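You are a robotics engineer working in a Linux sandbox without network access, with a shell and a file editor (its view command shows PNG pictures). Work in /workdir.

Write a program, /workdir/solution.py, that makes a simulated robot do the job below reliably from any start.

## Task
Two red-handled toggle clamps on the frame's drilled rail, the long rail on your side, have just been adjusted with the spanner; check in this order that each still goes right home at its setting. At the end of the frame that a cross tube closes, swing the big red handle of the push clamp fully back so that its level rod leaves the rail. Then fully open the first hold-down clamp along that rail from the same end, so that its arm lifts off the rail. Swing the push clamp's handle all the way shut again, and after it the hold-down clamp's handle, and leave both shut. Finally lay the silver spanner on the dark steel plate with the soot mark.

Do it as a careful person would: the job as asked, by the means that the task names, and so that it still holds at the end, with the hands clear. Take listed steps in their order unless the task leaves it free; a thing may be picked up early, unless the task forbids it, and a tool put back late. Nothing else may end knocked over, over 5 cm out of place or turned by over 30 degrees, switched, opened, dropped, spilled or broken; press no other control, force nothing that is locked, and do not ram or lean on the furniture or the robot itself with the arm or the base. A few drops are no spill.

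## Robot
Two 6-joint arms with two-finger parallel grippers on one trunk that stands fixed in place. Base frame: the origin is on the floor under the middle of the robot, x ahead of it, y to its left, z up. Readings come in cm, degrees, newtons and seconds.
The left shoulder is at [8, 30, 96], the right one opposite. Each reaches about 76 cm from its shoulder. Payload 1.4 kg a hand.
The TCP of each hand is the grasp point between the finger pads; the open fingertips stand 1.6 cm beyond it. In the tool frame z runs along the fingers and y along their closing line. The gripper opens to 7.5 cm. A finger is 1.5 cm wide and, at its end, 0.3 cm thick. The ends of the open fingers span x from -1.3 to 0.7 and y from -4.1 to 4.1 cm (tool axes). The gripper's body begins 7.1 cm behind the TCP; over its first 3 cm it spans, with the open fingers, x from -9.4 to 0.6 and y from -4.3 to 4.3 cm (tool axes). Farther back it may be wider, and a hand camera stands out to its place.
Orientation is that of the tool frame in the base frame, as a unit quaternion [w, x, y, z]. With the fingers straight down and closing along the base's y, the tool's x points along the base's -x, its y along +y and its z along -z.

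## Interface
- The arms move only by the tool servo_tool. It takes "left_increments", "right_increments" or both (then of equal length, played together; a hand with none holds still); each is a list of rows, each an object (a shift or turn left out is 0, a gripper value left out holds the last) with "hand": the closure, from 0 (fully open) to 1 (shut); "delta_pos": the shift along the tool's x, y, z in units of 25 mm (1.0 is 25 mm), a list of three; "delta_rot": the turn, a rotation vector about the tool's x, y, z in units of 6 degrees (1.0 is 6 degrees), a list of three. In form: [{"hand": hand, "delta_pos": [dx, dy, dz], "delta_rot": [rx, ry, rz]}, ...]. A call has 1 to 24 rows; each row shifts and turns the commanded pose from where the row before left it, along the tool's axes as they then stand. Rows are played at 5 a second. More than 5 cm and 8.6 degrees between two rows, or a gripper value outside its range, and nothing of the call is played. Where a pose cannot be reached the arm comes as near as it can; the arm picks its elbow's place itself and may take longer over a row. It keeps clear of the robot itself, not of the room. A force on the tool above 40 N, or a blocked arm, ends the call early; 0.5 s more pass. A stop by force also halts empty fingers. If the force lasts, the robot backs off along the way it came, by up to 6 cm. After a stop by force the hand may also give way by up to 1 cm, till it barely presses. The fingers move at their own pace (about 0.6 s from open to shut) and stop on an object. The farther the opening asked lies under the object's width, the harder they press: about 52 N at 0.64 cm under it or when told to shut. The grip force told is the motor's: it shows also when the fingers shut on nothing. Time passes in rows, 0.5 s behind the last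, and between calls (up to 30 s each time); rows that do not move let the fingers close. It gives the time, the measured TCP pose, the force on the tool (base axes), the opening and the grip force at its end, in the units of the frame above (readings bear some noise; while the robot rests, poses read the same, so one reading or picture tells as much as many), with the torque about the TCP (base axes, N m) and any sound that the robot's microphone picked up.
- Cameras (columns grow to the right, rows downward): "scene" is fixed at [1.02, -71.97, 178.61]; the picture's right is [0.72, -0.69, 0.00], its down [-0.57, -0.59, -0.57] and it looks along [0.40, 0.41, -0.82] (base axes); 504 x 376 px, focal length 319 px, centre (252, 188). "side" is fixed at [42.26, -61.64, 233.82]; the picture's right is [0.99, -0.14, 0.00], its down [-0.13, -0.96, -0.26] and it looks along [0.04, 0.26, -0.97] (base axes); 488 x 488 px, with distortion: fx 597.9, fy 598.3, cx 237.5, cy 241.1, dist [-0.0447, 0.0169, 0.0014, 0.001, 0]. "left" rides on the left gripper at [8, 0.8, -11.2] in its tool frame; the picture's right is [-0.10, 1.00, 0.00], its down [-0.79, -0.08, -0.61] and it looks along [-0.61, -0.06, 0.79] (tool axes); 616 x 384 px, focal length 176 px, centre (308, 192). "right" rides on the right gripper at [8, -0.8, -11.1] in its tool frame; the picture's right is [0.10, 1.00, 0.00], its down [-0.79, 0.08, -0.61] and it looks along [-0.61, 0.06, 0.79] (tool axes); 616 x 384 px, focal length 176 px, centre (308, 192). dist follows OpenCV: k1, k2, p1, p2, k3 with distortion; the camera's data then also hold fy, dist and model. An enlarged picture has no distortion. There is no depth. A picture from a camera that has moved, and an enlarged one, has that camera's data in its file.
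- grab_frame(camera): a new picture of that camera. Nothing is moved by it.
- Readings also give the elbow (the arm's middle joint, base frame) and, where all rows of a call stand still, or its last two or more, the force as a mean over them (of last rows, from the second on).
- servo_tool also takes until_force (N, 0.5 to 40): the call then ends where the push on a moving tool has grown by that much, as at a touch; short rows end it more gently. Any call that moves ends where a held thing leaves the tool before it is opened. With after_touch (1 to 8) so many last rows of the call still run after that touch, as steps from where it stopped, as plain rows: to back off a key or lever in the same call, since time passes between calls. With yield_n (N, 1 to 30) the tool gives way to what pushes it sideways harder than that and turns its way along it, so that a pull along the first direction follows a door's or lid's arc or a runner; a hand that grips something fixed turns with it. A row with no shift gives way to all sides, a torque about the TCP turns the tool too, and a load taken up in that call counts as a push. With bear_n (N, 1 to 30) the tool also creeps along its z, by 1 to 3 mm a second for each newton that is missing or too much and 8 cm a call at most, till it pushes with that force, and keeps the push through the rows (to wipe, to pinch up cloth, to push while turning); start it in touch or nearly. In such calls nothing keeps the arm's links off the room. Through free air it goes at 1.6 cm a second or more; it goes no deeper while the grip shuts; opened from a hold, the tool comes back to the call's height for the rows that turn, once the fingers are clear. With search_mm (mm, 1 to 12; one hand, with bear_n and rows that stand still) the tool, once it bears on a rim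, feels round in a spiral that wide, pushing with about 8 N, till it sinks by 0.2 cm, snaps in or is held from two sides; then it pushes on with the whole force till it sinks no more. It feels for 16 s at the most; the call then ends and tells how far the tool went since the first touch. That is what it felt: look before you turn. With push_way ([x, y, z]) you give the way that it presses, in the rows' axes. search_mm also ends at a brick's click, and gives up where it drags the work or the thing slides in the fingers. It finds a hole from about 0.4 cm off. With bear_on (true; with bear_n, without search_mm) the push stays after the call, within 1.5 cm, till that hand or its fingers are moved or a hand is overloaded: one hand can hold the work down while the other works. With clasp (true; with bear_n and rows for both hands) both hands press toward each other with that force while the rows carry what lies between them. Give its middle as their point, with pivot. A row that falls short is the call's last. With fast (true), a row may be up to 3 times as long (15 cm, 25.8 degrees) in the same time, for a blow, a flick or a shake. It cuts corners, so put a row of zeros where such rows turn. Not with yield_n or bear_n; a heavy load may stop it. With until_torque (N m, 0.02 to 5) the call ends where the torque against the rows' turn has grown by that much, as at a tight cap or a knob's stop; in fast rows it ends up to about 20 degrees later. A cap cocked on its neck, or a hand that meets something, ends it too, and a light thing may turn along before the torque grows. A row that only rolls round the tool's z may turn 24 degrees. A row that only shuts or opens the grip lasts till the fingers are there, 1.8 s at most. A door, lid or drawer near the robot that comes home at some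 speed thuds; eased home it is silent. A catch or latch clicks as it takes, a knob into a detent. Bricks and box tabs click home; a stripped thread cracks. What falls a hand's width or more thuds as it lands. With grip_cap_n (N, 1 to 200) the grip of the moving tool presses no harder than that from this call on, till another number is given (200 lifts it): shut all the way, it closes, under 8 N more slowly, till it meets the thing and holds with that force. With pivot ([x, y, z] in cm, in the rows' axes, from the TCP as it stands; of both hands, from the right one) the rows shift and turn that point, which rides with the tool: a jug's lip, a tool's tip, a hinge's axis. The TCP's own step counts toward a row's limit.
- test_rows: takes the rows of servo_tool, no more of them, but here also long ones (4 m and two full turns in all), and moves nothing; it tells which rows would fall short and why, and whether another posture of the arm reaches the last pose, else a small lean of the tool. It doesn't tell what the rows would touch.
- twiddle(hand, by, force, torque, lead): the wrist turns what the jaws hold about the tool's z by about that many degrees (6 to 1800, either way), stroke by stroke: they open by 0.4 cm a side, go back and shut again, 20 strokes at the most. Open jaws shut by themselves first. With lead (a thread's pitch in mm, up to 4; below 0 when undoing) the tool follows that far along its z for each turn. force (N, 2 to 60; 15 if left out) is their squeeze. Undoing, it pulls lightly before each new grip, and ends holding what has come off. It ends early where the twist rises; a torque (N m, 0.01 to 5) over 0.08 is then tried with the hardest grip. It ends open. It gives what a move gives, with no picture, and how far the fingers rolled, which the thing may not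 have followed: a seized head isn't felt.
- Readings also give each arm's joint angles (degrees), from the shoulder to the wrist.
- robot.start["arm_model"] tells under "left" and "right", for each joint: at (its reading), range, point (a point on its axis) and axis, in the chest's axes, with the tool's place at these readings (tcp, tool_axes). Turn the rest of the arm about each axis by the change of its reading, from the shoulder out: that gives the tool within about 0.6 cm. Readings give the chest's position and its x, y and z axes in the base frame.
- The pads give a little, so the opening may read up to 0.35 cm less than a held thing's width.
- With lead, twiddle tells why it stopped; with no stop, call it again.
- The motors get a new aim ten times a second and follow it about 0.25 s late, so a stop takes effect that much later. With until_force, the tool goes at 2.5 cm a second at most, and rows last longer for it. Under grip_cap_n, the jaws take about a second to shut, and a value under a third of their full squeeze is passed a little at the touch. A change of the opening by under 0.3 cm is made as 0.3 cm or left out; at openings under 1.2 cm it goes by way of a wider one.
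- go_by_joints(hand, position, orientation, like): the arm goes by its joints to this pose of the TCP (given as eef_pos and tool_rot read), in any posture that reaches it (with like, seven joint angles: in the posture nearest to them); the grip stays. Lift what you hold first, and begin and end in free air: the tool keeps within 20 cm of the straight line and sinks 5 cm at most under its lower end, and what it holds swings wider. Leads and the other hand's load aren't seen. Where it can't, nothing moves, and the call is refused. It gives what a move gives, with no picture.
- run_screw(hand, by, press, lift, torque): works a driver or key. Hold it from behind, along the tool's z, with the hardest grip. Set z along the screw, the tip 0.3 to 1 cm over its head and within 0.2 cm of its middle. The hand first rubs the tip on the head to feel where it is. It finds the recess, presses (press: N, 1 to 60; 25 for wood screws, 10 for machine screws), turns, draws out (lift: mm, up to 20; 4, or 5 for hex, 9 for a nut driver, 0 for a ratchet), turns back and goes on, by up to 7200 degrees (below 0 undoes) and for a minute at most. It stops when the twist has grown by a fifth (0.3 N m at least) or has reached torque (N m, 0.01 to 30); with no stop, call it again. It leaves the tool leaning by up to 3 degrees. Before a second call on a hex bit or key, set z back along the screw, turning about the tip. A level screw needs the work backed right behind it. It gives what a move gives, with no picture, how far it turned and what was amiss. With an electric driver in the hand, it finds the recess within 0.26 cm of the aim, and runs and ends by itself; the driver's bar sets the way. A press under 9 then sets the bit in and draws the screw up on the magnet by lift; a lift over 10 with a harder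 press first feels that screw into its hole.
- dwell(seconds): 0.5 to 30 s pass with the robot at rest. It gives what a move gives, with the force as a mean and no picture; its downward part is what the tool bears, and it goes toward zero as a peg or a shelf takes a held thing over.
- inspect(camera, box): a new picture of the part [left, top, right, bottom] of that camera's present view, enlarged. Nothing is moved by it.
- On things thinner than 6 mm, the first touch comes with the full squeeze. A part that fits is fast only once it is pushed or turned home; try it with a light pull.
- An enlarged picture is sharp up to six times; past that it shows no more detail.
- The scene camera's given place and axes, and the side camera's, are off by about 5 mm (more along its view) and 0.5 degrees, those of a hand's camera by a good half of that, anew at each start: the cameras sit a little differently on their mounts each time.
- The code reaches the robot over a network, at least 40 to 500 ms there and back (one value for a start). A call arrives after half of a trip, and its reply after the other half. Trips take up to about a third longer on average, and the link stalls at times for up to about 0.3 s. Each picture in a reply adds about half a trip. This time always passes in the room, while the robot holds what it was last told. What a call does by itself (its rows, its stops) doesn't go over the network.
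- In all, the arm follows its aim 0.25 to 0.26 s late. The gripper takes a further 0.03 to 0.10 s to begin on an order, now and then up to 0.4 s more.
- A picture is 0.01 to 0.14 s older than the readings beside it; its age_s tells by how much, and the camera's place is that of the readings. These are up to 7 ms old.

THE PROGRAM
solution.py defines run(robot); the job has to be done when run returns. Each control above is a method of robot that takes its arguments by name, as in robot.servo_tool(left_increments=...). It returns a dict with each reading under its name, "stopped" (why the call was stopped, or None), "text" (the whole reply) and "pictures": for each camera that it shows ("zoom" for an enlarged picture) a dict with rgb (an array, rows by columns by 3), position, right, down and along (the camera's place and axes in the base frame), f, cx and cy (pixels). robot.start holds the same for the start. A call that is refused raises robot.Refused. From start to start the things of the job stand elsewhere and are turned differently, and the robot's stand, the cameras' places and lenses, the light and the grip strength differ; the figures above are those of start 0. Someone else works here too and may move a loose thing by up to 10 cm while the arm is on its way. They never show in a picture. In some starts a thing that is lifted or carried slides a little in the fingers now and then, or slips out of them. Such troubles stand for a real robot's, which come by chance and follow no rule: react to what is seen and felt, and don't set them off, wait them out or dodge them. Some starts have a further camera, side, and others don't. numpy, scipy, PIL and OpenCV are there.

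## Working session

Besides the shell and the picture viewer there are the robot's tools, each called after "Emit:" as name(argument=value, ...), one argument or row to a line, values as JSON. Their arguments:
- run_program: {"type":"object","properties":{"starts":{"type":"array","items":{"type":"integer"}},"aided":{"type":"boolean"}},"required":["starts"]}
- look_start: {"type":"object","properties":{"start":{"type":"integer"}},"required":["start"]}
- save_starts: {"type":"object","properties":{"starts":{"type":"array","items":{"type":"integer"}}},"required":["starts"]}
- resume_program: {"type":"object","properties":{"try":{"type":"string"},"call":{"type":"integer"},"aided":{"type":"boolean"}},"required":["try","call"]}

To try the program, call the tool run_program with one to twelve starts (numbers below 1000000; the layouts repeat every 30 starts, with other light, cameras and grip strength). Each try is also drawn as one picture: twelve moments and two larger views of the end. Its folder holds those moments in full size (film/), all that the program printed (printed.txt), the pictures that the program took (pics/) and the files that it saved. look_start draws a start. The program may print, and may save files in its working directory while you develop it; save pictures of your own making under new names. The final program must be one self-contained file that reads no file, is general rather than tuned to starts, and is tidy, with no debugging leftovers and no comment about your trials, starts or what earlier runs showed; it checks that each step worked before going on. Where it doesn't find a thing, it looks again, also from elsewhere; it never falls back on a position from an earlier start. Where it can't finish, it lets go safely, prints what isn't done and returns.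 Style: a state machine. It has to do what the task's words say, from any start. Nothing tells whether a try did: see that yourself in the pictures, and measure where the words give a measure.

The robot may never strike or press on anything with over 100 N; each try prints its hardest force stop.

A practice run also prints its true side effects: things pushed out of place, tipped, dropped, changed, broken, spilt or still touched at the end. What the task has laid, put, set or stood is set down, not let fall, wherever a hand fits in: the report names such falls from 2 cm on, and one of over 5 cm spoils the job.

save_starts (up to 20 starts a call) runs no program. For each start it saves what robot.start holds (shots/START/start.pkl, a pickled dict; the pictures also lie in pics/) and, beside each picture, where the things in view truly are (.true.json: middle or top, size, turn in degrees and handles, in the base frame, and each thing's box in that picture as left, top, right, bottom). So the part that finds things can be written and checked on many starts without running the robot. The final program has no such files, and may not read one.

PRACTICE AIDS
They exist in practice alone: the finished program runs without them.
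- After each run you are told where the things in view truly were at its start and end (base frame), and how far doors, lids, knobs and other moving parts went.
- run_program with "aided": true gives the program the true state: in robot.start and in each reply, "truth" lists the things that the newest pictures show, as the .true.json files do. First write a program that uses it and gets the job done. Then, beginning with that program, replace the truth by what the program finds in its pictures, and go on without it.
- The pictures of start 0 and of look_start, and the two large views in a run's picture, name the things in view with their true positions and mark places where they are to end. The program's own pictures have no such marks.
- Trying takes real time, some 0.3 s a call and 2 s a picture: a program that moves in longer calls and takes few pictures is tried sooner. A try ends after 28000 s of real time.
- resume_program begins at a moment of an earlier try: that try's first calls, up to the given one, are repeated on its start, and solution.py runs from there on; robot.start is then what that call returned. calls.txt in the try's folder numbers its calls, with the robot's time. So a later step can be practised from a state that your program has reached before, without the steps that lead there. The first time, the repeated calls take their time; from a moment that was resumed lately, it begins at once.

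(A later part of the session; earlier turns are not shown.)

Emit:
run_program(
  starts=[180015,183016,186018,189019,192020,195023,198024,201026,204027,207028],
)

```text
start 180015: the program ran to its end; ended at 382 s after 251 calls; force stops 0; side effects: none; picture: runs/037_start180015/film.png
truly, at the start (base frame, cm): near push clamp middle [60.7, -27.6, 95.4], turned to -0.0 degrees (shut 0.0, open 115.0); drilled rail near clamp middle [61.3, 0.4, 96.2], turned to -0.0 degrees (shut 0.0, open 62.0); spanner middle [26.8, -45.3, 76.5], turned -151.0 degrees; wide test plate middle [62.5, -54.9, 76.2], turned -159.0 degrees; far push clamp middle [60.7, 24.8, 95.4], turned to -0.0 degrees (shut 0.0, open 115.0); near push clamp plunger middle [63.4, -27.6, 91.2], slid to 0.04 (shut 0.0, open 3.0); far push clamp plunger middle [63.4, 24.8, 91.2], slid to 0.04 (shut 0.0, open 3.0); drilled rail far clamp middle [61.3, 50.6, 96.2], turned to -0.0 degrees (shut 0.0, open 62.0); drilled steel rail middle [71.6, 45.5, 91.0], turned 0.0 degrees; rubber mallet middle [27.0, -66.0, 78.9], turned 0.0 degrees; tape measure middle [8.0, -48.0, 79.3], turned 30.0 degrees; drilled rail far clamp bar middle [70.4, 50.6, 96.7], turned to 0.0 degrees (shut 0.0, open 90.0); long flat bar middle [54.0, -66.0, 76.3], turned -3.0 degrees; degreaser spray trigger middle [8.1, -58.5, 94.0], turned to -0.0 degrees (shut 0.0, open 20.0); drilled rail near clamp bar middle [70.1, 0.4, 96.2], turned to 0.0 degrees (shut 0.0, open 90.0); anti-spatter spray trigger middle [-0.1, -48.0, 94.0], turned to -0.0 degrees (shut 0.0, open 20.0)
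truly, at the end (base frame, cm): near push clamp middle [60.7, -27.6, 95.4], turned to -0.0 degrees (shut 0.0, open 115.0); drilled rail near clamp middle [61.3, 0.4, 96.2], turned to -0.0 degrees (shut 0.0, open 62.0); spanner middle [61.6, -55.6, 76.8], turned 171.0 degrees; wide test plate middle [62.5, -54.9, 76.2], turned -159.0 degrees; degreaser spray trigger middle [8.1, -58.5, 94.0], turned to -0.0 degrees (shut 0.0, open 20.0); anti-spatter spray trigger middle [-0.1, -48.0, 94.0], turned to -0.0 degrees (shut 0.0, open 20.0); drilled rail far clamp middle [61.3, 50.6, 96.2], turned to -0.0 degrees (shut 0.0, open 62.0); degreaser spray middle [5.0, -58.5, 87.2], turned -180.0 degrees; tape measure middle [8.0, -48.0, 79.3], turned 30.0 degrees; rubber mallet middle [27.0, -66.0, 78.9], turned 0.0 degrees; far push clamp middle [60.7, 24.8, 95.4], turned to -0.0 degrees (shut 0.0, open 115.0); anti-spatter spray middle [-3.0, -49.0, 87.2], turned -160.0 degrees
truly, parts that move: near push clamp turns from 0 (shut) to 115 (open) degrees: -0 at the start, -0 to 115 on the way, -0 at the end; drilled rail near clamp turns from 0 (shut) to 62 (open) degrees: -0 at the start, -0 to 62 on the way, -0 at the end; far push clamp turns from 0 (shut) to 115 (open) degrees: -0 at the start, -0 to -0 on the way, -0 at the end; near push clamp plunger slides from 0 (shut) to 30 (open) mm: 0.4 at the start, 0.4 to 30 on the way, 0.4 at the end; far push clamp plunger slides from 0 (shut) to 30 (open) mm: 0.4 at the start, 0.4 to 0.4 on the way, 0.4 at the end; drilled rail far clamp turns from 0 (shut) to 62 (open) degrees: -0 at the start, -0 to -0 on the way, -0 at the end; drilled rail far clamp bar turns from 0 (shut) to 90 (open) degrees: 0 at the start, 0 to 0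 on the way, 0 at the end; degreaser spray trigger turns from 0 (shut) to 20 (open) degrees: -0 at the start, -0 to -0 on the way, -0 at the end
Both clamps were opened fully and are shut again; the spanner lies on the plate.

start 183016: the program ran to its end; ended at 383 s after 256 calls; force stops 0; side effects: none; picture: runs/037_start183016/film.png
truly, at the start (base frame, cm): near push clamp middle [60.7, -32.6, 95.4], turned to -0.0 degrees (shut 0.0, open 115.0); drilled rail near clamp middle [61.3, -4.6, 96.2], turned to -0.0 degrees (shut 0.0, open 62.0); spanner middle [28.9, -54.8, 76.5], turned -54.0 degrees; wide test plate middle [63.6, -48.3, 76.2], turned -160.0 degrees; near push clamp plunger middle [63.4, -32.6, 91.2], slid to 0.04 (shut 0.0, open 3.0); far push clamp middle [60.7, 19.8, 95.4], turned to -0.0 degrees (shut 0.0, open 115.0); far push clamp plunger middle [63.4, 19.8, 91.2], slid to 0.04 (shut 0.0, open 3.0); drilled rail far clamp middle [61.3, 45.6, 96.2], turned to -0.0 degrees (shut 0.0, open 62.0); drilled steel rail middle [71.6, 40.5, 91.0], turned 0.0 degrees; drilled rail far clamp bar middle [70.4, 45.6, 96.7], turned to 0.0 degrees (shut 0.0, open 90.0); tape measure middle [8.0, -53.0, 79.3], turned 30.0 degrees; drilled rail near clamp bar middle [70.1, -4.6, 96.2], turned to 0.0 degrees (shut 0.0, open 90.0); rubber mallet middle [27.0, -71.0, 78.9], turned 0.0 degrees; end tube clamp bar middle [83.0, -30.0, 96.2], turned to 0.0 degrees (shut 0.0, open 90.0); cross tube clamp middle [83.8, 30.8, 96.2], turned to -0.0 degrees (shut 0.0, open 62.0); end tube clamp middle [83.0, -21.2, 96.2], turned to -0.0 degrees (shut 0.0, open 62.0)
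truly, at the end (base frame, cm): near push clamp middle [60.7, -32.6, 95.4], turned to -0.0 degrees (shut 0.0, open 115.0); drilled rail near clamp middle [61.3, -4.6, 96.2], turned to -0.0 degrees (shut 0.0, open 62.0); spanner middle [63.1, -48.0, 76.7], turned 3.0 degrees; wide test plate middle [63.6, -48.3, 76.2], turned -160.0 degrees; degreaser spray trigger middle [8.1, -63.5, 94.0], turned to -0.0 degrees (shut 0.0, open 20.0); drilled rail far clamp middle [61.3, 45.6, 96.2], turned to -0.0 degrees (shut 0.0, open 62.0); anti-spatter spray trigger middle [-0.1, -53.0, 94.0], turned to -0.0 degrees (shut 0.0, open 20.0); tape measure middle [8.0, -53.0, 79.3], turned 30.0 degrees; near push clamp plunger middle [63.4, -32.6, 91.2], slid to 0.04 (shut 0.0, open 3.0); degreaser spray middle [5.0, -63.5, 87.2], turned -180.0 degrees; far push clamp middle [60.7, 19.8, 95.4], turned to -0.0 degrees (shut 0.0, open 115.0); drilled rail far clamp bar middle [70.4, 45.6, 96.7], turned to 0.0 degrees (shut 0.0, open 90.0)
truly, parts that move: near push clamp turns from 0 (shut) to 115 (open) degrees: -0 at the start, -0 to 115 on the way, -0 at the end; drilled rail near clamp turns from 0 (shut) to 62 (open) degrees: -0 at the start, -0 to 62 on the way, -0 at the end; near push clamp plunger slides from 0 (shut) to 30 (open) mm: 0.4 at the start, 0.4 to 30 on the way, 0.4 at the end; far push clamp turns from 0 (shut) to 115 (open) degrees: -0 at the start, -0 to -0 on the way, -0 at the end; far push clamp plunger slides from 0 (shut) to 30 (open) mm: 0.4 at the start, 0.4 to 0.4 on the way, 0.4 at the end; drilled rail far clamp turns from 0 (shut) to 62 (open) degrees: -0 at the start, -0 to -0 on the way, -0 at the end; drilled rail far clamp bar turns from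 0 (shut) to 90 (open) degrees: 0 at the start, 0 to 0 on the way, 0 at the end; drilled rail near clamp bar turns from 0 (shut) to 90 (open) degrees: 0 at the start, 0 to 90 on the way, 0 at the end
Both clamps were opened fully and are shut again; the spanner lies on the plate.

start 186018: the program ran to its end; ended at 447 s after 245 calls; force stops 0; side effects: none; picture: runs/037_start186018/film.png
truly, at the start (base frame, cm): near push clamp middle [60.7, -27.6, 95.4], turned to -0.0 degrees (shut 0.0, open 115.0); drilled rail near clamp middle [61.3, 0.4, 96.2], turned to -0.0 degrees (shut 0.0, open 62.0); spanner middle [26.2, -47.9, 76.5], turned 125.0 degrees; wide test plate middle [58.8, -51.6, 76.2], turned 122.0 degrees; far push clamp middle [60.7, 24.8, 95.4], turned to -0.0 degrees (shut 0.0, open 115.0); near push clamp plunger middle [63.4, -27.6, 91.2], slid to 0.04 (shut 0.0, open 3.0); far push clamp plunger middle [63.4, 24.8, 91.2], slid to 0.04 (shut 0.0, open 3.0); drilled rail far clamp middle [61.3, 50.6, 96.2], turned to -0.0 degrees (shut 0.0, open 62.0); drilled steel rail middle [71.6, 45.5, 91.0], turned 0.0 degrees; rubber mallet middle [27.0, -66.0, 78.9], turned 0.0 degrees; tape measure middle [8.0, -48.0, 79.3], turned 30.0 degrees; drilled rail far clamp bar middle [70.4, 50.6, 96.7], turned to 0.0 degrees (shut 0.0, open 90.0); long flat bar middle [54.0, -66.0, 76.3], turned -3.0 degrees; degreaser spray trigger middle [8.1, -58.5, 94.0], turned to -0.0 degrees (shut 0.0, open 20.0); drilled rail near clamp bar middle [70.1, 0.4, 96.2], turned to 0.0 degrees (shut 0.0, open 90.0); anti-spatter spray trigger middle [-0.1, -48.0, 94.0], turned to -0.0 degrees (shut 0.0, open 20.0)
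truly, at the end (base frame, cm): near push clamp middle [60.7, -27.6, 95.4], turned to -0.0 degrees (shut 0.0, open 115.0); drilled rail near clamp middle [61.3, 0.4, 96.2], turned to -0.0 degrees (shut 0.0, open 62.0); spanner middle [57.6, -51.7, 76.8], turned 143.0 degrees; wide test plate middle [58.8, -51.6, 76.2], turned 122.0 degrees; drilled rail far clamp middle [61.3, 50.6, 96.2], turned to -0.0 degrees (shut 0.0, open 62.0); near push clamp plunger middle [63.4, -27.6, 91.2], slid to 0.04 (shut 0.0, open 3.0); far push clamp middle [60.7, 24.8, 95.4], turned to -0.0 degrees (shut 0.0, open 115.0); anti-spatter spray trigger middle [-0.1, -48.0, 94.0], turned to -0.0 degrees (shut 0.0, open 20.0); degreaser spray trigger middle [8.1, -58.5, 94.0], turned to -0.0 degrees (shut 0.0, open 20.0); drilled rail far clamp bar middle [70.4, 50.6, 96.7], turned to 0.0 degrees (shut 0.0, open 90.0)
truly, parts that move: near push clamp turns from 0 (shut) to 115 (open) degrees: -0 at the start, -0 to 115 on the way, -0 at the end; drilled rail near clamp turns from 0 (shut) to 62 (open) degrees: -0 at the start, -0 to 62 on the way, -0 at the end; far push clamp turns from 0 (shut) to 115 (open) degrees: -0 at the start, -0 to -0 on the way, -0 at the end; near push clamp plunger slides from 0 (shut) to 30 (open) mm: 0.4 at the start, 0.4 to 30 on the way, 0.4 at the end; far push clamp plunger slides from 0 (shut) to 30 (open) mm: 0.4 at the start, 0.4 to 0.4 on the way, 0.4 at the end; drilled rail far clamp turns from 0 (shut) to 62 (open) degrees: -0 at the start, -0 to -0 on the way, -0 at the end; drilled rail far clamp bar turns from 0 (shut) to 90 (open) degrees: 0 at the start, 0 to 0 on the way, 0 at the end; degreaser spray trigger turns from 0 (shut) to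 20 (open) degrees: -0 at the start, -0 to -0 on the way, -0 at the end
Both clamps were opened fully and are shut again; the spanner lies on the plate.

start 189019: the program ran to its end; ended at 360 s after 246 calls; force stops 0; side effects: none; picture: runs/037_start189019/film.png
truly, at the start (base frame, cm): near push clamp middle [60.7, -27.6, 95.4], turned to -0.0 degrees (shut 0.0, open 115.0); drilled rail near clamp middle [61.3, 0.4, 96.2], turned to -0.0 degrees (shut 0.0, open 62.0); spanner middle [27.9, -45.1, 76.5], turned -5.0 degrees; wide test plate middle [50.6, -54.2, 76.2], turned -96.0 degrees; far push clamp middle [60.7, 24.8, 95.4], turned to -0.0 degrees (shut 0.0, open 115.0); near push clamp plunger middle [63.4, -27.6, 91.2], slid to 0.04 (shut 0.0, open 3.0); far push clamp plunger middle [63.4, 24.8, 91.2], slid to 0.04 (shut 0.0, open 3.0); drilled rail far clamp middle [61.3, 50.6, 96.2], turned to -0.0 degrees (shut 0.0, open 62.0); drilled steel rail middle [71.6, 45.5, 91.0], turned 0.0 degrees; rubber mallet middle [27.0, -66.0, 78.9], turned 0.0 degrees; tape measure middle [8.0, -48.0, 79.3], turned 30.0 degrees; drilled rail far clamp bar middle [70.4, 50.6, 96.7], turned to 0.0 degrees (shut 0.0, open 90.0); long flat bar middle [54.0, -66.0, 76.3], turned -3.0 degrees; degreaser spray trigger middle [8.1, -58.5, 94.0], turned to -0.0 degrees (shut 0.0, open 20.0); drilled rail near clamp bar middle [70.1, 0.4, 96.2], turned to 0.0 degrees (shut 0.0, open 90.0); anti-spatter spray trigger middle [-0.1, -48.0, 94.0], turned to -0.0 degrees (shut 0.0, open 20.0)
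truly, at the end (base frame, cm): near push clamp middle [60.7, -27.6, 95.4], turned to -0.0 degrees (shut 0.0, open 115.0); drilled rail near clamp middle [61.3, 0.4, 96.2], turned to -0.0 degrees (shut 0.0, open 62.0); spanner middle [50.3, -53.7, 76.9], turned 74.0 degrees; wide test plate middle [50.6, -54.2, 76.2], turned -97.0 degrees; near push clamp plunger middle [63.4, -27.6, 91.2], slid to 0.04 (shut 0.0, open 3.0); drilled rail far clamp middle [61.3, 50.6, 96.2], turned to -0.0 degrees (shut 0.0, open 62.0); far push clamp middle [60.7, 24.8, 95.4], turned to -0.0 degrees (shut 0.0, open 115.0); anti-spatter spray trigger middle [-0.1, -48.0, 94.0], turned to -0.0 degrees (shut 0.0, open 20.0); degreaser spray trigger middle [8.1, -58.5, 94.0], turned to -0.0 degrees (shut 0.0, open 20.0)
truly, parts that move: near push clamp turns from 0 (shut) to 115 (open) degrees: -0 at the start, -0 to 115 on the way, -0 at the end; drilled rail near clamp turns from 0 (shut) to 62 (open) degrees: -0 at the start, -0 to 62 on the way, -0 at the end; far push clamp turns from 0 (shut) to 115 (open) degrees: -0 at the start, -0 to -0 on the way, -0 at the end; near push clamp plunger slides from 0 (shut) to 30 (open) mm: 0.4 at the start, 0.4 to 30 on the way, 0.4 at the end; far push clamp plunger slides from 0 (shut) to 30 (open) mm: 0.4 at the start, 0.4 to 0.4 on the way, 0.4 at the end; drilled rail far clamp turns from 0 (shut) to 62 (open) degrees: -0 at the start, -0 to -0 on the way, -0 at the end; drilled rail far clamp bar turns from 0 (shut) to 90 (open) degrees: 0 at the start, 0 to 0 on the way, 0 at the end; degreaser spray trigger turns from 0 (shut) to 20 (open) degrees: -0 at the start, -0 to -0 on the way, -0 at the end
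Both clamps were opened fully and are shut again; the spanner lies on the plate.

start 192020: the program ran to its end; ended at 422 s after 252 calls; force stops 0; side effects: none; picture: runs/037_start192020/film.png
truly, at the start (base frame, cm): near push clamp middle [60.7, -32.6, 95.4], turned to -0.0 degrees (shut 0.0, open 115.0); drilled rail near clamp middle [61.3, -4.6, 96.2], turned to -0.0 degrees (shut 0.0, open 62.0); spanner middle [29.8, -52.2, 76.5], turned 48.0 degrees; wide test plate middle [64.3, -54.5, 76.2], turned 160.0 degrees; near push clamp plunger middle [63.4, -32.6, 91.2], slid to 0.04 (shut 0.0, open 3.0); far push clamp middle [60.7, 19.8, 95.4], turned to -0.0 degrees (shut 0.0, open 115.0); far push clamp plunger middle [63.4, 19.8, 91.2], slid to 0.04 (shut 0.0, open 3.0); drilled rail far clamp middle [61.3, 45.6, 96.2], turned to -0.0 degrees (shut 0.0, open 62.0); drilled steel rail middle [71.6, 40.5, 91.0], turned 0.0 degrees; drilled rail far clamp bar middle [70.4, 45.6, 96.7], turned to 0.0 degrees (shut 0.0, open 90.0); tape measure middle [8.0, -53.0, 79.3], turned 30.0 degrees; drilled rail near clamp bar middle [70.1, -4.6, 96.2], turned to 0.0 degrees (shut 0.0, open 90.0); rubber mallet middle [27.0, -71.0, 78.9], turned 0.0 degrees; end tube clamp bar middle [83.0, -30.0, 96.2], turned to 0.0 degrees (shut 0.0, open 90.0); cross tube clamp middle [83.8, 30.8, 96.2], turned to -0.0 degrees (shut 0.0, open 62.0); end tube clamp middle [83.0, -21.2, 96.2], turned to -0.0 degrees (shut 0.0, open 62.0)
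truly, at the end (base frame, cm): near push clamp middle [60.7, -32.6, 95.4], turned to -0.0 degrees (shut 0.0, open 115.0); drilled rail near clamp middle [61.3, -4.6, 96.2], turned to -0.0 degrees (shut 0.0, open 62.0); spanner middle [64.4, -55.2, 76.7], turned 159.0 degrees; wide test plate middle [64.3, -54.5, 76.2], turned 160.0 degrees; degreaser spray trigger middle [8.1, -63.5, 94.0], turned to -0.0 degrees (shut 0.0, open 20.0); anti-spatter spray trigger middle [-0.1, -53.0, 94.0], turned to -0.0 degrees (shut 0.0, open 20.0); drilled rail far clamp middle [61.3, 45.6, 96.2], turned to -0.0 degrees (shut 0.0, open 62.0); degreaser spray middle [5.0, -63.5, 87.2], turned -180.0 degrees; tape measure middle [8.0, -53.0, 79.3], turned 30.0 degrees; anti-spatter spray middle [-3.0, -54.0, 87.2], turned -160.0 degrees; rubber mallet middle [27.0, -71.0, 78.9], turned 0.0 degrees; far push clamp middle [60.7, 19.8, 95.4], turned to -0.0 degrees (shut 0.0, open 115.0); drilled rail far clamp bar middle [70.4, 45.6, 96.7], turned to 0.0 degrees (shut 0.0, open 90.0)
truly, parts that move: near push clamp turns from 0 (shut) to 115 (open) degrees: -0 at the start, -0 to 115 on the way, -0 at the end; drilled rail near clamp turns from 0 (shut) to 62 (open) degrees: -0 at the start, -0 to 62 on the way, -0 at the end; near push clamp plunger slides from 0 (shut) to 30 (open) mm: 0.4 at the start, 0.4 to 30 on the way, 0.4 at the end; far push clamp turns from 0 (shut) to 115 (open) degrees: -0 at the start, -0 to -0 on the way, -0 at the end; far push clamp plunger slides from 0 (shut) to 30 (open) mm: 0.4 at the start, 0.4 to 0.4 on the way, 0.4 at the end; drilled rail far clamp turns from 0 (shut) to 62 (open) degrees: -0 at the start, -0 to -0 on the way, -0 at the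 end; drilled rail far clamp bar turns from 0 (shut) to 90 (open) degrees: 0 at the start, 0 to 0 on the way, 0 at the end; drilled rail near clamp bar turns from 0 (shut) to 90 (open) degrees: 0 at the start, 0 to 90 on the way, 0 at the end
Both clamps were opened fully and are shut again; the spanner lies on the plate.

start 195023: the program ran to its end; ended at 412 s after 250 calls; force stops 0; side effects: none; picture: runs/037_start195023/film.png
truly, at the start (base frame, cm): near push clamp middle [65.7, -27.6, 95.4], turned to -0.0 degrees (shut 0.0, open 115.0); drilled rail near clamp middle [66.3, 0.4, 96.2], turned to -0.0 degrees (shut 0.0, open 62.0); spanner middle [28.2, -48.2, 76.3], turned -107.0 degrees; wide test plate middle [70.2, -49.9, 76.2], turned 77.0 degrees; far push clamp middle [65.7, 24.8, 95.4], turned to -0.0 degrees (shut 0.0, open 115.0); near push clamp plunger middle [68.4, -27.6, 91.2], slid to 0.04 (shut 0.0, open 3.0); far push clamp plunger middle [68.4, 24.8, 91.2], slid to 0.04 (shut 0.0, open 3.0); tape measure middle [13.0, -48.0, 79.3], turned 30.0 degrees; drilled rail far clamp middle [66.3, 50.6, 96.2], turned to -0.0 degrees (shut 0.0, open 62.0); rubber mallet middle [32.0, -66.0, 78.9], turned 0.0 degrees; degreaser spray trigger middle [13.1, -58.5, 94.0], turned to -0.0 degrees (shut 0.0, open 20.0); anti-spatter spray trigger middle [4.9, -48.0, 94.0], turned to -0.0 degrees (shut 0.0, open 20.0); drilled steel rail middle [76.6, 45.5, 91.0], turned 0.0 degrees; degreaser spray middle [10.0, -58.5, 87.2], turned -180.0 degrees; drilled rail far clamp bar middle [75.4, 50.6, 96.7], turned to 0.0 degrees (shut 0.0, open 90.0); long flat bar middle [59.0, -66.0, 76.3], turned -3.0 degrees
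truly, at the end (base frame, cm): near push clamp middle [65.7, -27.6, 95.4], turned to -0.0 degrees (shut 0.0, open 115.0); drilled rail near clamp middle [66.3, 0.4, 96.2], turned to -0.0 degrees (shut 0.0, open 62.0); spanner middle [70.0, -49.9, 76.7], turned -23.0 degrees; wide test plate middle [70.2, -50.0, 76.2], turned 77.0 degrees; degreaser spray trigger middle [13.1, -58.5, 94.0], turned to -0.0 degrees (shut 0.0, open 20.0); anti-spatter spray trigger middle [4.9, -48.0, 94.0], turned to -0.0 degrees (shut 0.0, open 20.0); degreaser spray middle [10.0, -58.5, 87.2], turned -180.0 degrees; anti-spatter spray middle [2.0, -49.0, 87.2], turned -160.0 degrees; tape measure middle [13.0, -48.0, 79.3], turned 30.0 degrees; drilled rail far clamp middle [66.3, 50.6, 96.2], turned to -0.0 degrees (shut 0.0, open 62.0); rubber mallet middle [32.0, -66.0, 78.9], turned 0.0 degrees; shop rag middle [7.2, -72.7, 76.3], its own corners [[0.0, -80.7, 76.3], [14.8, -79.8, 76.3], [14.2, -65.1, 76.6], [-0.5, -65.9, 76.3]], 100% lying open; far push clamp middle [65.7, 24.8, 95.4], turned to -0.0 degrees (shut 0.0, open 115.0)
truly, parts that move: near push clamp turns from 0 (shut) to 115 (open) degrees: -0 at the start, -0 to 115 on the way, -0 at the end; drilled rail near clamp turns from 0 (shut) to 62 (open) degrees: -0 at the start, -0 to 62 on the way, -0 at the end; far push clamp turns from 0 (shut) to 115 (open) degrees: -0 at the start, -0 to -0 on the way, -0 at the end; near push clamp plunger slides from 0 (shut) to 30 (open) mm: 0.4 at the start, 0.4 to 30 on the way, 0.4 at the end; far push clamp plunger slides from 0 (shut) to 30 (open) mm: 0.4 at the start, 0.4 to 0.4 on the way, 0.4 at the end; drilled rail far clamp turns from 0 (shut) to 62 (open)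 degrees: -0 at the start, -0 to -0 on the way, -0 at the end; degreaser spray trigger turns from 0 (shut) to 20 (open) degrees: -0 at the start, -0 to -0 on the way, -0 at the end; anti-spatter spray trigger turns from 0 (shut) to 20 (open) degrees: -0 at the start, -0 to -0 on the way, -0 at the end
Both clamps were opened fully and are shut again; the spanner lies on the plate.

start 198024: the program ran to its end; ended at 409 s after 252 calls; force stops 0; side effects: none; picture: runs/037_start198024/film.png
truly, at the start (base frame, cm): near push clamp middle [60.7, -27.6, 95.4], turned to -0.0 degrees (shut 0.0, open 115.0); drilled rail near clamp middle [61.3, 0.4, 96.2], turned to -0.0 degrees (shut 0.0, open 62.0); spanner middle [34.6, -47.3, 76.4], turned 60.0 degrees; wide test plate middle [61.6, -46.1, 76.2], turned 137.0 degrees; far push clamp middle [60.7, 24.8, 95.4], turned to -0.0 degrees (shut 0.0, open 115.0); near push clamp plunger middle [63.4, -27.6, 91.2], slid to 0.04 (shut 0.0, open 3.0); far push clamp plunger middle [63.4, 24.8, 91.2], slid to 0.04 (shut 0.0, open 3.0); drilled rail far clamp middle [61.3, 50.6, 96.2], turned to -0.0 degrees (shut 0.0, open 62.0); drilled steel rail middle [71.6, 45.5, 91.0], turned 0.0 degrees; rubber mallet middle [27.0, -66.0, 78.9], turned 0.0 degrees; tape measure middle [8.0, -48.0, 79.3], turned 30.0 degrees; drilled rail far clamp bar middle [70.4, 50.6, 96.7], turned to 0.0 degrees (shut 0.0, open 90.0); long flat bar middle [54.0, -66.0, 76.3], turned -3.0 degrees; drilled rail near clamp bar middle [70.1, 0.4, 96.2], turned to 0.0 degrees (shut 0.0, open 90.0); degreaser spray trigger middle [8.1, -58.5, 94.0], turned to -0.0 degrees (shut 0.0, open 20.0); anti-spatter spray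 trigger middle [-0.1, -48.0, 94.0], turned to -0.0 degrees (shut 0.0, open 20.0)
truly, at the end (base frame, cm): near push clamp middle [60.7, -27.6, 95.4], turned to -0.0 degrees (shut 0.0, open 115.0); drilled rail near clamp middle [61.3, 0.4, 96.2], turned to -0.0 degrees (shut 0.0, open 62.0); spanner middle [60.6, -46.4, 76.8], turned 138.0 degrees; wide test plate middle [61.6, -46.1, 76.2], turned 137.0 degrees; drilled rail far clamp middle [61.3, 50.6, 96.2], turned to -0.0 degrees (shut 0.0, open 62.0); degreaser spray trigger middle [8.1, -58.5, 94.0], turned to -0.0 degrees (shut 0.0, open 20.0); near push clamp plunger middle [63.4, -27.6, 91.2], slid to 0.04 (shut 0.0, open 3.0); anti-spatter spray trigger middle [-0.1, -48.0, 94.0], turned to -0.0 degrees (shut 0.0, open 20.0); far push clamp middle [60.7, 24.8, 95.4], turned to -0.0 degrees (shut 0.0, open 115.0); tape measure middle [8.0, -48.0, 79.3], turned 30.0 degrees; drilled rail far clamp bar middle [70.4, 50.6, 96.7], turned to 0.0 degrees (shut 0.0, open 90.0)
truly, parts that move: near push clamp turns from 0 (shut) to 115 (open) degrees: -0 at the start, -0 to 115 on the way, -0 at the end; drilled rail near clamp turns from 0 (shut) to 62 (open) degrees: -0 at the start, -0 to 62 on the way, -0 at the end; far push clamp turns from 0 (shut) to 115 (open) degrees: -0 at the start, -0 to -0 on the way, -0 at the end; near push clamp plunger slides from 0 (shut) to 30 (open) mm: 0.4 at the start, 0.4 to 30 on the way, 0.4 at the end; far push clamp plunger slides from 0 (shut) to 30 (open) mm: 0.4 at the start, 0.4 to 0.4 on the way, 0.4 at the end; drilled rail far clamp turns from 0 (shut) to 62 (open) degrees: -0 at the start, -0 to -0 on the way, -0 at the end; drilled rail far clamp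 bar turns from 0 (shut) to 90 (open) degrees: 0 at the start, 0 to 0 on the way, 0 at the end; drilled rail near clamp bar turns from 0 (shut) to 90 (open) degrees: 0 at the start, 0 to 90 on the way, 0 at the end
Both clamps were opened fully and are shut again; the spanner lies on the plate.

start 201026: the program ran to its end; ended at 421 s after 275 calls; force stops 0; side effects: none; picture: runs/037_start201026/film.png
truly, at the start (base frame, cm): near push clamp middle [69.5, 9.3, 95.4], turned to -0.0 degrees (shut 0.0, open 115.0); drilled rail near clamp middle [50.1, 29.5, 96.2], turned to -0.0 degrees (shut 0.0, open 62.0); spanner middle [53.7, -35.7, 76.4], turned 127.0 degrees; wide test plate middle [75.0, -13.3, 76.2], turned -135.0 degrees; tape measure middle [46.7, -42.4, 79.3], turned 75.0 degrees; far push clamp middle [32.4, 46.3, 95.4], turned to -0.0 degrees (shut 0.0, open 115.0); far push clamp plunger middle [34.4, 48.2, 91.2], slid to 0.04 (shut 0.0, open 3.0); anti-spatter spray trigger middle [40.9, -48.1, 94.0], turned to -0.0 degrees (shut 0.0, open 20.0); anti-spatter spray middle [39.6, -50.9, 87.2], turned -115.0 degrees; degreaser spray trigger middle [54.1, -49.8, 94.0], turned to -0.0 degrees (shut 0.0, open 20.0); degreaser spray middle [52.0, -52.0, 87.2], turned -135.0 degrees; drilled rail near clamp bar middle [56.4, 35.7, 96.2], turned to 0.0 degrees (shut 0.0, open 90.0); plain cross tube middle [48.6, 62.5, 91.0], turned 45.0 degrees; cross tube clamp bar middle [47.2, 64.2, 96.2], turned to 0.0 degrees (shut 0.0, open 90.0); drilled steel rail middle [25.5, 68.7, 91.0], turned 45.0 degrees; drilled rail far clamp middle [14.6, 65.0, 96.2], turned to -0.0 degrees (shut 0.0, open 62.0)
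truly, at the end (base frame, cm): near push clamp middle [69.5, 9.3, 95.4], turned to -0.0 degrees (shut 0.0, open 115.0); drilled rail near clamp middle [50.1, 29.5, 96.2], turned to -0.0 degrees (shut 0.0, open 62.0); spanner middle [75.0, -13.5, 76.9], turned -155.0 degrees; wide test plate middle [75.0, -13.3, 76.2], turned -135.0 degrees; far push clamp middle [32.4, 46.3, 95.4], turned to -0.0 degrees (shut 0.0, open 115.0); far push clamp plunger middle [34.4, 48.2, 91.2], slid to 0.04 (shut 0.0, open 3.0); anti-spatter spray trigger middle [40.9, -48.1, 94.0], turned to -0.0 degrees (shut 0.0, open 20.0); drilled rail near clamp bar middle [56.4, 35.7, 96.2], turned to 0.0 degrees (shut 0.0, open 90.0); cross tube clamp bar middle [47.2, 64.2, 96.2], turned to 0.0 degrees (shut 0.0, open 90.0); drilled rail far clamp middle [14.6, 65.0, 96.2], turned to -0.0 degrees (shut 0.0, open 62.0); degreaser spray trigger middle [54.1, -49.8, 94.0], turned to -0.0 degrees (shut 0.0, open 20.0); cross tube clamp middle [41.0, 70.4, 96.2], turned to -0.0 degrees (shut 0.0, open 62.0); drilled rail far clamp bar middle [21.0, 71.4, 96.7], turned to 0.0 degrees (shut 0.0, open 90.0); drilled steel rail middle [25.5, 68.7, 91.0], turned 45.0 degrees; plain cross tube middle [48.6, 62.5, 91.0], turned 45.0 degrees; anti-spatter spray middle [39.6, -50.9, 87.2], turned -115.0 degrees
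truly, parts that move: near push clamp turns from 0 (shut) to 115 (open) degrees: -0 at the start, -0 to 115 on the way, -0 at the end; drilled rail near clamp turns from 0 (shut) to 62 (open) degrees: -0 at the start, -0 to 62 on the way, -0 at the end; far push clamp turns from 0 (shut) to 115 (open) degrees: -0 at the start, -0 to -0 on the way, -0 at the end; far push clamp plunger slides from 0 (shut) to 30 (open) mm: 0.4 at the start, 0.4 to 0.4 on the way, 0.4 at the end; anti-spatter spray trigger turns from 0 (shut) to 20 (open) degrees: -0 at the start, -0 to -0 on the way, -0 at the end; degreaser spray trigger turns from 0 (shut) to 20 (open) degrees: -0 at the start, -0 to -0 on the way, -0 at the end; drilled rail near clamp bar turns from 0 (shut) to 90 (open) degrees: 0 at the start, 0 to 90 on the way, 0 at the end; cross tube clamp bar turns from 0 (shut) to 90 (open) degrees: 0 at the start, 0 to 0 on the way, 0 at the end
Both clamps were opened fully and are shut again; the spanner lies on the plate.

start 204027: the program ran to its end; ended at 429 s after 257 calls; force stops 0; side effects: none; picture: runs/037_start204027/film.png
truly, at the start (base frame, cm): near push clamp middle [65.7, -27.6, 95.4], turned to -0.0 degrees (shut 0.0, open 115.0); drilled rail near clamp middle [66.3, 0.4, 96.2], turned to -0.0 degrees (shut 0.0, open 62.0); spanner middle [28.7, -48.2, 76.4], turned 108.0 degrees; wide test plate middle [62.7, -51.4, 76.2], turned -9.0 degrees; far push clamp middle [65.7, 24.8, 95.4], turned to -0.0 degrees (shut 0.0, open 115.0); near push clamp plunger middle [68.4, -27.6, 91.2], slid to 0.04 (shut 0.0, open 3.0); far push clamp plunger middle [68.4, 24.8, 91.2], slid to 0.04 (shut 0.0, open 3.0); tape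 measure middle [13.0, -48.0, 79.3], turned 30.0 degrees; drilled rail far clamp middle [66.3, 50.6, 96.2], turned to -0.0 degrees (shut 0.0, open 62.0); rubber mallet middle [32.0, -66.0, 78.9], turned 0.0 degrees; degreaser spray trigger middle [13.1, -58.5, 94.0], turned to -0.0 degrees (shut 0.0, open 20.0); anti-spatter spray trigger middle [4.9, -48.0, 94.0], turned to -0.0 degrees (shut 0.0, open 20.0); drilled steel rail middle [76.6, 45.5, 91.0], turned 0.0 degrees; degreaser spray middle [10.0, -58.5, 87.2], turned -180.0 degrees; drilled rail far clamp bar middle [75.4, 50.6, 96.7], turned to 0.0 degrees (shut 0.0, open 90.0); long flat bar middle [59.0, -66.0, 76.3], turned -3.0 degrees
truly, at the end (base frame, cm): near push clamp middle [65.7, -27.6, 95.4], turned to -0.0 degrees (shut 0.0, open 115.0); drilled rail near clamp middle [66.3, 0.4, 96.2], turned to -0.0 degrees (shut 0.0, open 62.0); spanner middle [63.1, -51.6, 76.7], turned 161.0 degrees; wide test plate middle [62.7, -51.4, 76.2], turned -9.0 degrees; degreaser spray trigger middle [13.1, -58.5, 94.0], turned to -0.0 degrees (shut 0.0, open 20.0); anti-spatter spray trigger middle [4.9, -48.0, 94.0], turned to -0.0 degrees (shut 0.0, open 20.0); tape measure middle [13.0, -48.0, 79.3], turned 30.0 degrees; drilled rail far clamp middle [66.3, 50.6, 96.2], turned to -0.0 degrees (shut 0.0, open 62.0); near push clamp plunger middle [68.4, -27.6, 91.2], slid to 0.04 (shut 0.0, open 3.0); degreaser spray middle [10.0, -58.5, 87.2], turned -180.0 degrees; anti-spatter spray middle [2.0, -49.0, 87.2], turned -160.0 degrees
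truly, parts that move: near push clamp turns from 0 (shut) to 115 (open) degrees: -0 at the start, -0 to 115 on the way, -0 at the end; drilled rail near clamp turns from 0 (shut) to 62 (open) degrees: -0 at the start, -0 to 62 on the way, -0 at the end; far push clamp turns from 0 (shut) to 115 (open) degrees: -0 at the start, -0 to -0 on the way, -0 at the end; near push clamp plunger slides from 0 (shut) to 30 (open) mm: 0.4 at the start, 0.4 to 30 on the way, 0.4 at the end; far push clamp plunger slides from 0 (shut) to 30 (open) mm: 0.4 at the start, 0.4 to 0.4 on the way, 0.4 at the end; drilled rail far clamp turns from 0 (shut) to 62 (open) degrees: -0 at the start, -0 to -0 on the way, -0 at the end; degreaser spray trigger turns from 0 (shut) to 20 (open) degrees: -0 at the start, -0 to -0 on the way, -0 at the end; anti-spatter spray trigger turns from 0 (shut) to 20 (open) degrees: -0 at the start, -0 to -0 on the way, -0 at the end
Both clamps were opened fully and are shut again; the spanner lies on the plate.

start 207028: the program ran to its end; ended at 404 s after 243 calls; force stops 0; side effects: none; picture: runs/037_start207028/film.png
truly, at the start (base frame, cm): near push clamp middle [65.7, -27.6, 95.4], turned to -0.0 degrees (shut 0.0, open 115.0); drilled rail near clamp middle [66.3, 0.4, 96.2], turned to -0.0 degrees (shut 0.0, open 62.0); spanner middle [37.6, -52.6, 76.5], turned -159.0 degrees; wide test plate middle [67.4, -51.4, 76.2], turned 15.0 degrees; far push clamp middle [65.7, 24.8, 95.4], turned to -0.0 degrees (shut 0.0, open 115.0); near push clamp plunger middle [68.4, -27.6, 91.2], slid to 0.04 (shut 0.0, open 3.0); far push clamp plunger middle [68.4, 24.8, 91.2], slid to 0.04 (shut 0.0, open 3.0);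 tape measure middle [13.0, -48.0, 79.3], turned 30.0 degrees; drilled rail far clamp middle [66.3, 50.6, 96.2], turned to -0.0 degrees (shut 0.0, open 62.0); rubber mallet middle [32.0, -66.0, 78.9], turned 0.0 degrees; degreaser spray trigger middle [13.1, -58.5, 94.0], turned to -0.0 degrees (shut 0.0, open 20.0); anti-spatter spray trigger middle [4.9, -48.0, 94.0], turned to -0.0 degrees (shut 0.0, open 20.0); drilled steel rail middle [76.6, 45.5, 91.0], turned 0.0 degrees; degreaser spray middle [10.0, -58.5, 87.2], turned -180.0 degrees; drilled rail far clamp bar middle [75.4, 50.6, 96.7], turned to 0.0 degrees (shut 0.0, open 90.0); long flat bar middle [59.0, -66.0, 76.3], turned -3.0 degrees
truly, at the end (base frame, cm): near push clamp middle [65.7, -27.6, 95.4], turned to -0.0 degrees (shut 0.0, open 115.0); drilled rail near clamp middle [66.3, 0.4, 96.2], turned to -0.0 degrees (shut 0.0, open 62.0); spanner middle [66.7, -52.0, 76.8], turned 166.0 degrees; wide test plate middle [67.4, -51.4, 76.2], turned 15.0 degrees; degreaser spray trigger middle [13.1, -58.5, 94.0], turned to -0.0 degrees (shut 0.0, open 20.0); anti-spatter spray trigger middle [4.9, -48.0, 94.0], turned to -0.0 degrees (shut 0.0, open 20.0); degreaser spray middle [10.0, -58.5, 87.2], turned -180.0 degrees; tape measure middle [13.0, -48.0, 79.3], turned 30.0 degrees; anti-spatter spray middle [2.0, -49.0, 87.2], turned -160.0 degrees; drilled rail far clamp middle [66.3, 50.6, 96.2], turned to -0.0 degrees (shut 0.0, open 62.0); rubber mallet middle [32.0, -66.0, 78.9], turned 0.0 degrees
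truly, parts that move: near push clamp turns from 0 (shut) to 115 (open) degrees: -0 at the start, -0 to 115 on the way, -0 at the end; drilled rail near clamp turns from 0 (shut) to 62 (open) degrees: -0 at the start, -0 to 62 on the way, -0 at the end; far push clamp turns from 0 (shut) to 115 (open) degrees: -0 at the start, -0 to -0 on the way, -0 at the end; near push clamp plunger slides from 0 (shut) to 30 (open) mm: 0.4 at the start, 0.4 to 30 on the way, 0.4 at the end; far push clamp plunger slides from 0 (shut) to 30 (open) mm: 0.4 at the start, 0.4 to 0.4 on the way, 0.4 at the end; drilled rail far clamp turns from 0 (shut) to 62 (open) degrees: -0 at the start, -0 to -0 on the way, -0 at the end; degreaser spray trigger turns from 0 (shut) to 20 (open) degrees: -0 at the start, -0 to -0 on the way, -0 at the end; anti-spatter spray trigger turns from 0 (shut) to 20 (open) degrees: -0 at the start, -0 to -0 on the way, -0 at the end
Both clamps were opened fully and are shut again; the spanner lies on the plate.
```

View /workdir/runs/037_start201026/film.png

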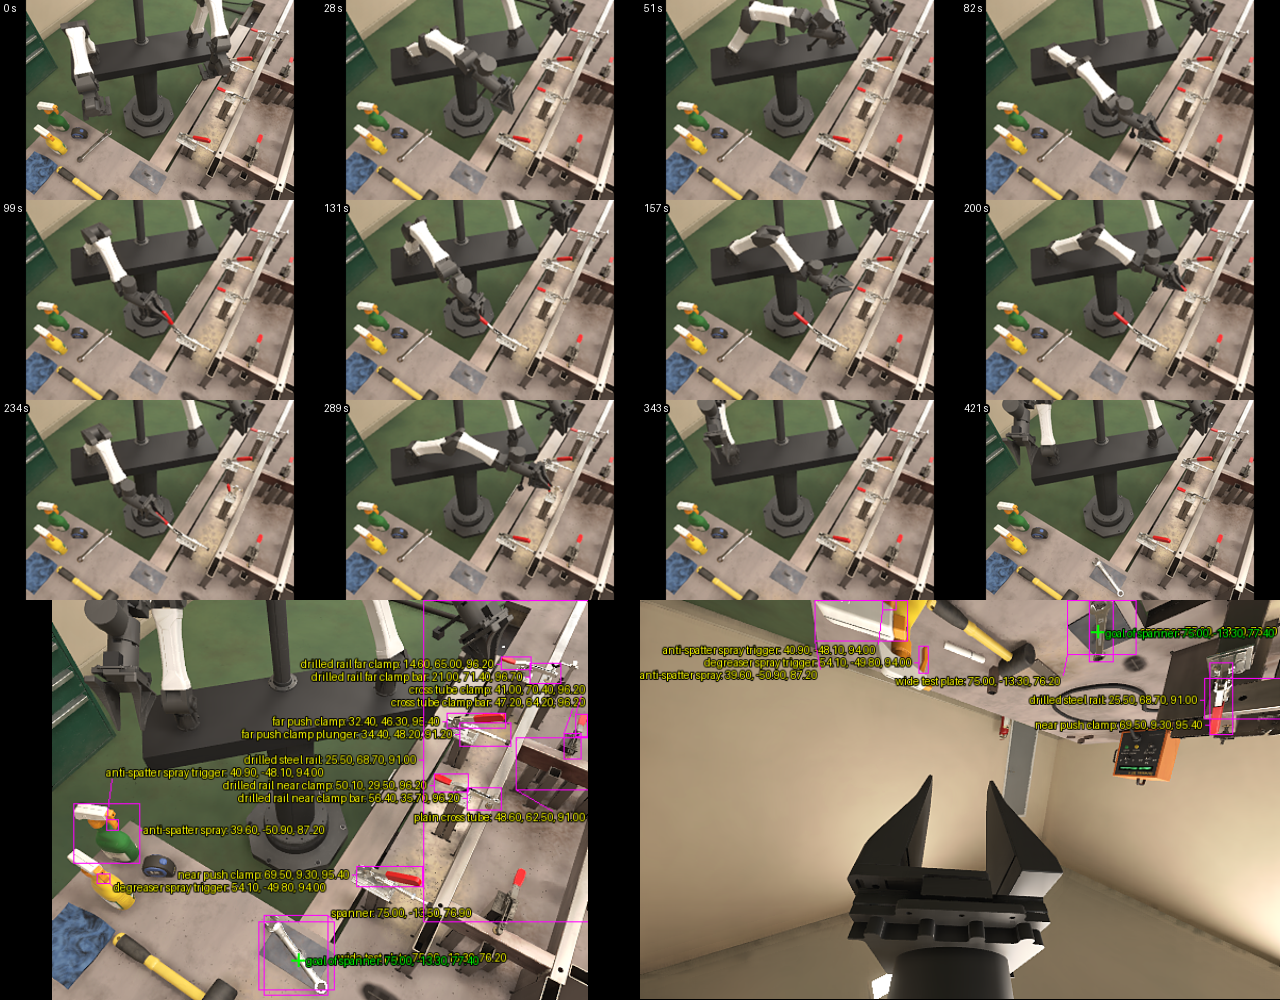

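```bash
cd /workdir/dev; cat pat.py; python3 pat.py 037; cmp ../solution.py final_037.py && echo same
```

```text
import sys,glob,re
for d in sorted(glob.glob(f'/workdir/runs/{sys.argv[1]}_start*')):
    s=''.join({'s':'.','g':'G','i':'i'}[l.split()[-1][0]] if 'go_by' not in l else 'J' for l in open(d+'/calls.txt'))
    print(d.split('start')[-1],len(s),'calls after each grip:',[len(m) for m in re.findall(r'G\.{6,}G(\.+)(?=G|i)',s)],'J' in s)
180015 251 calls after each grip: [16] False
183016 256 calls after each grip: [15] False
186018 245 calls after each grip: [16] False
189019 246 calls after each grip: [15] False
192020 252 calls after each grip: [17] False
195023 250 calls after each grip: [14] False
198024 252 calls after each grip: [15] False
201026 275 calls after each grip: [16] False
204027 257 calls after each grip: [17] False
207028 243 calls after each grip: [14] False
same
```

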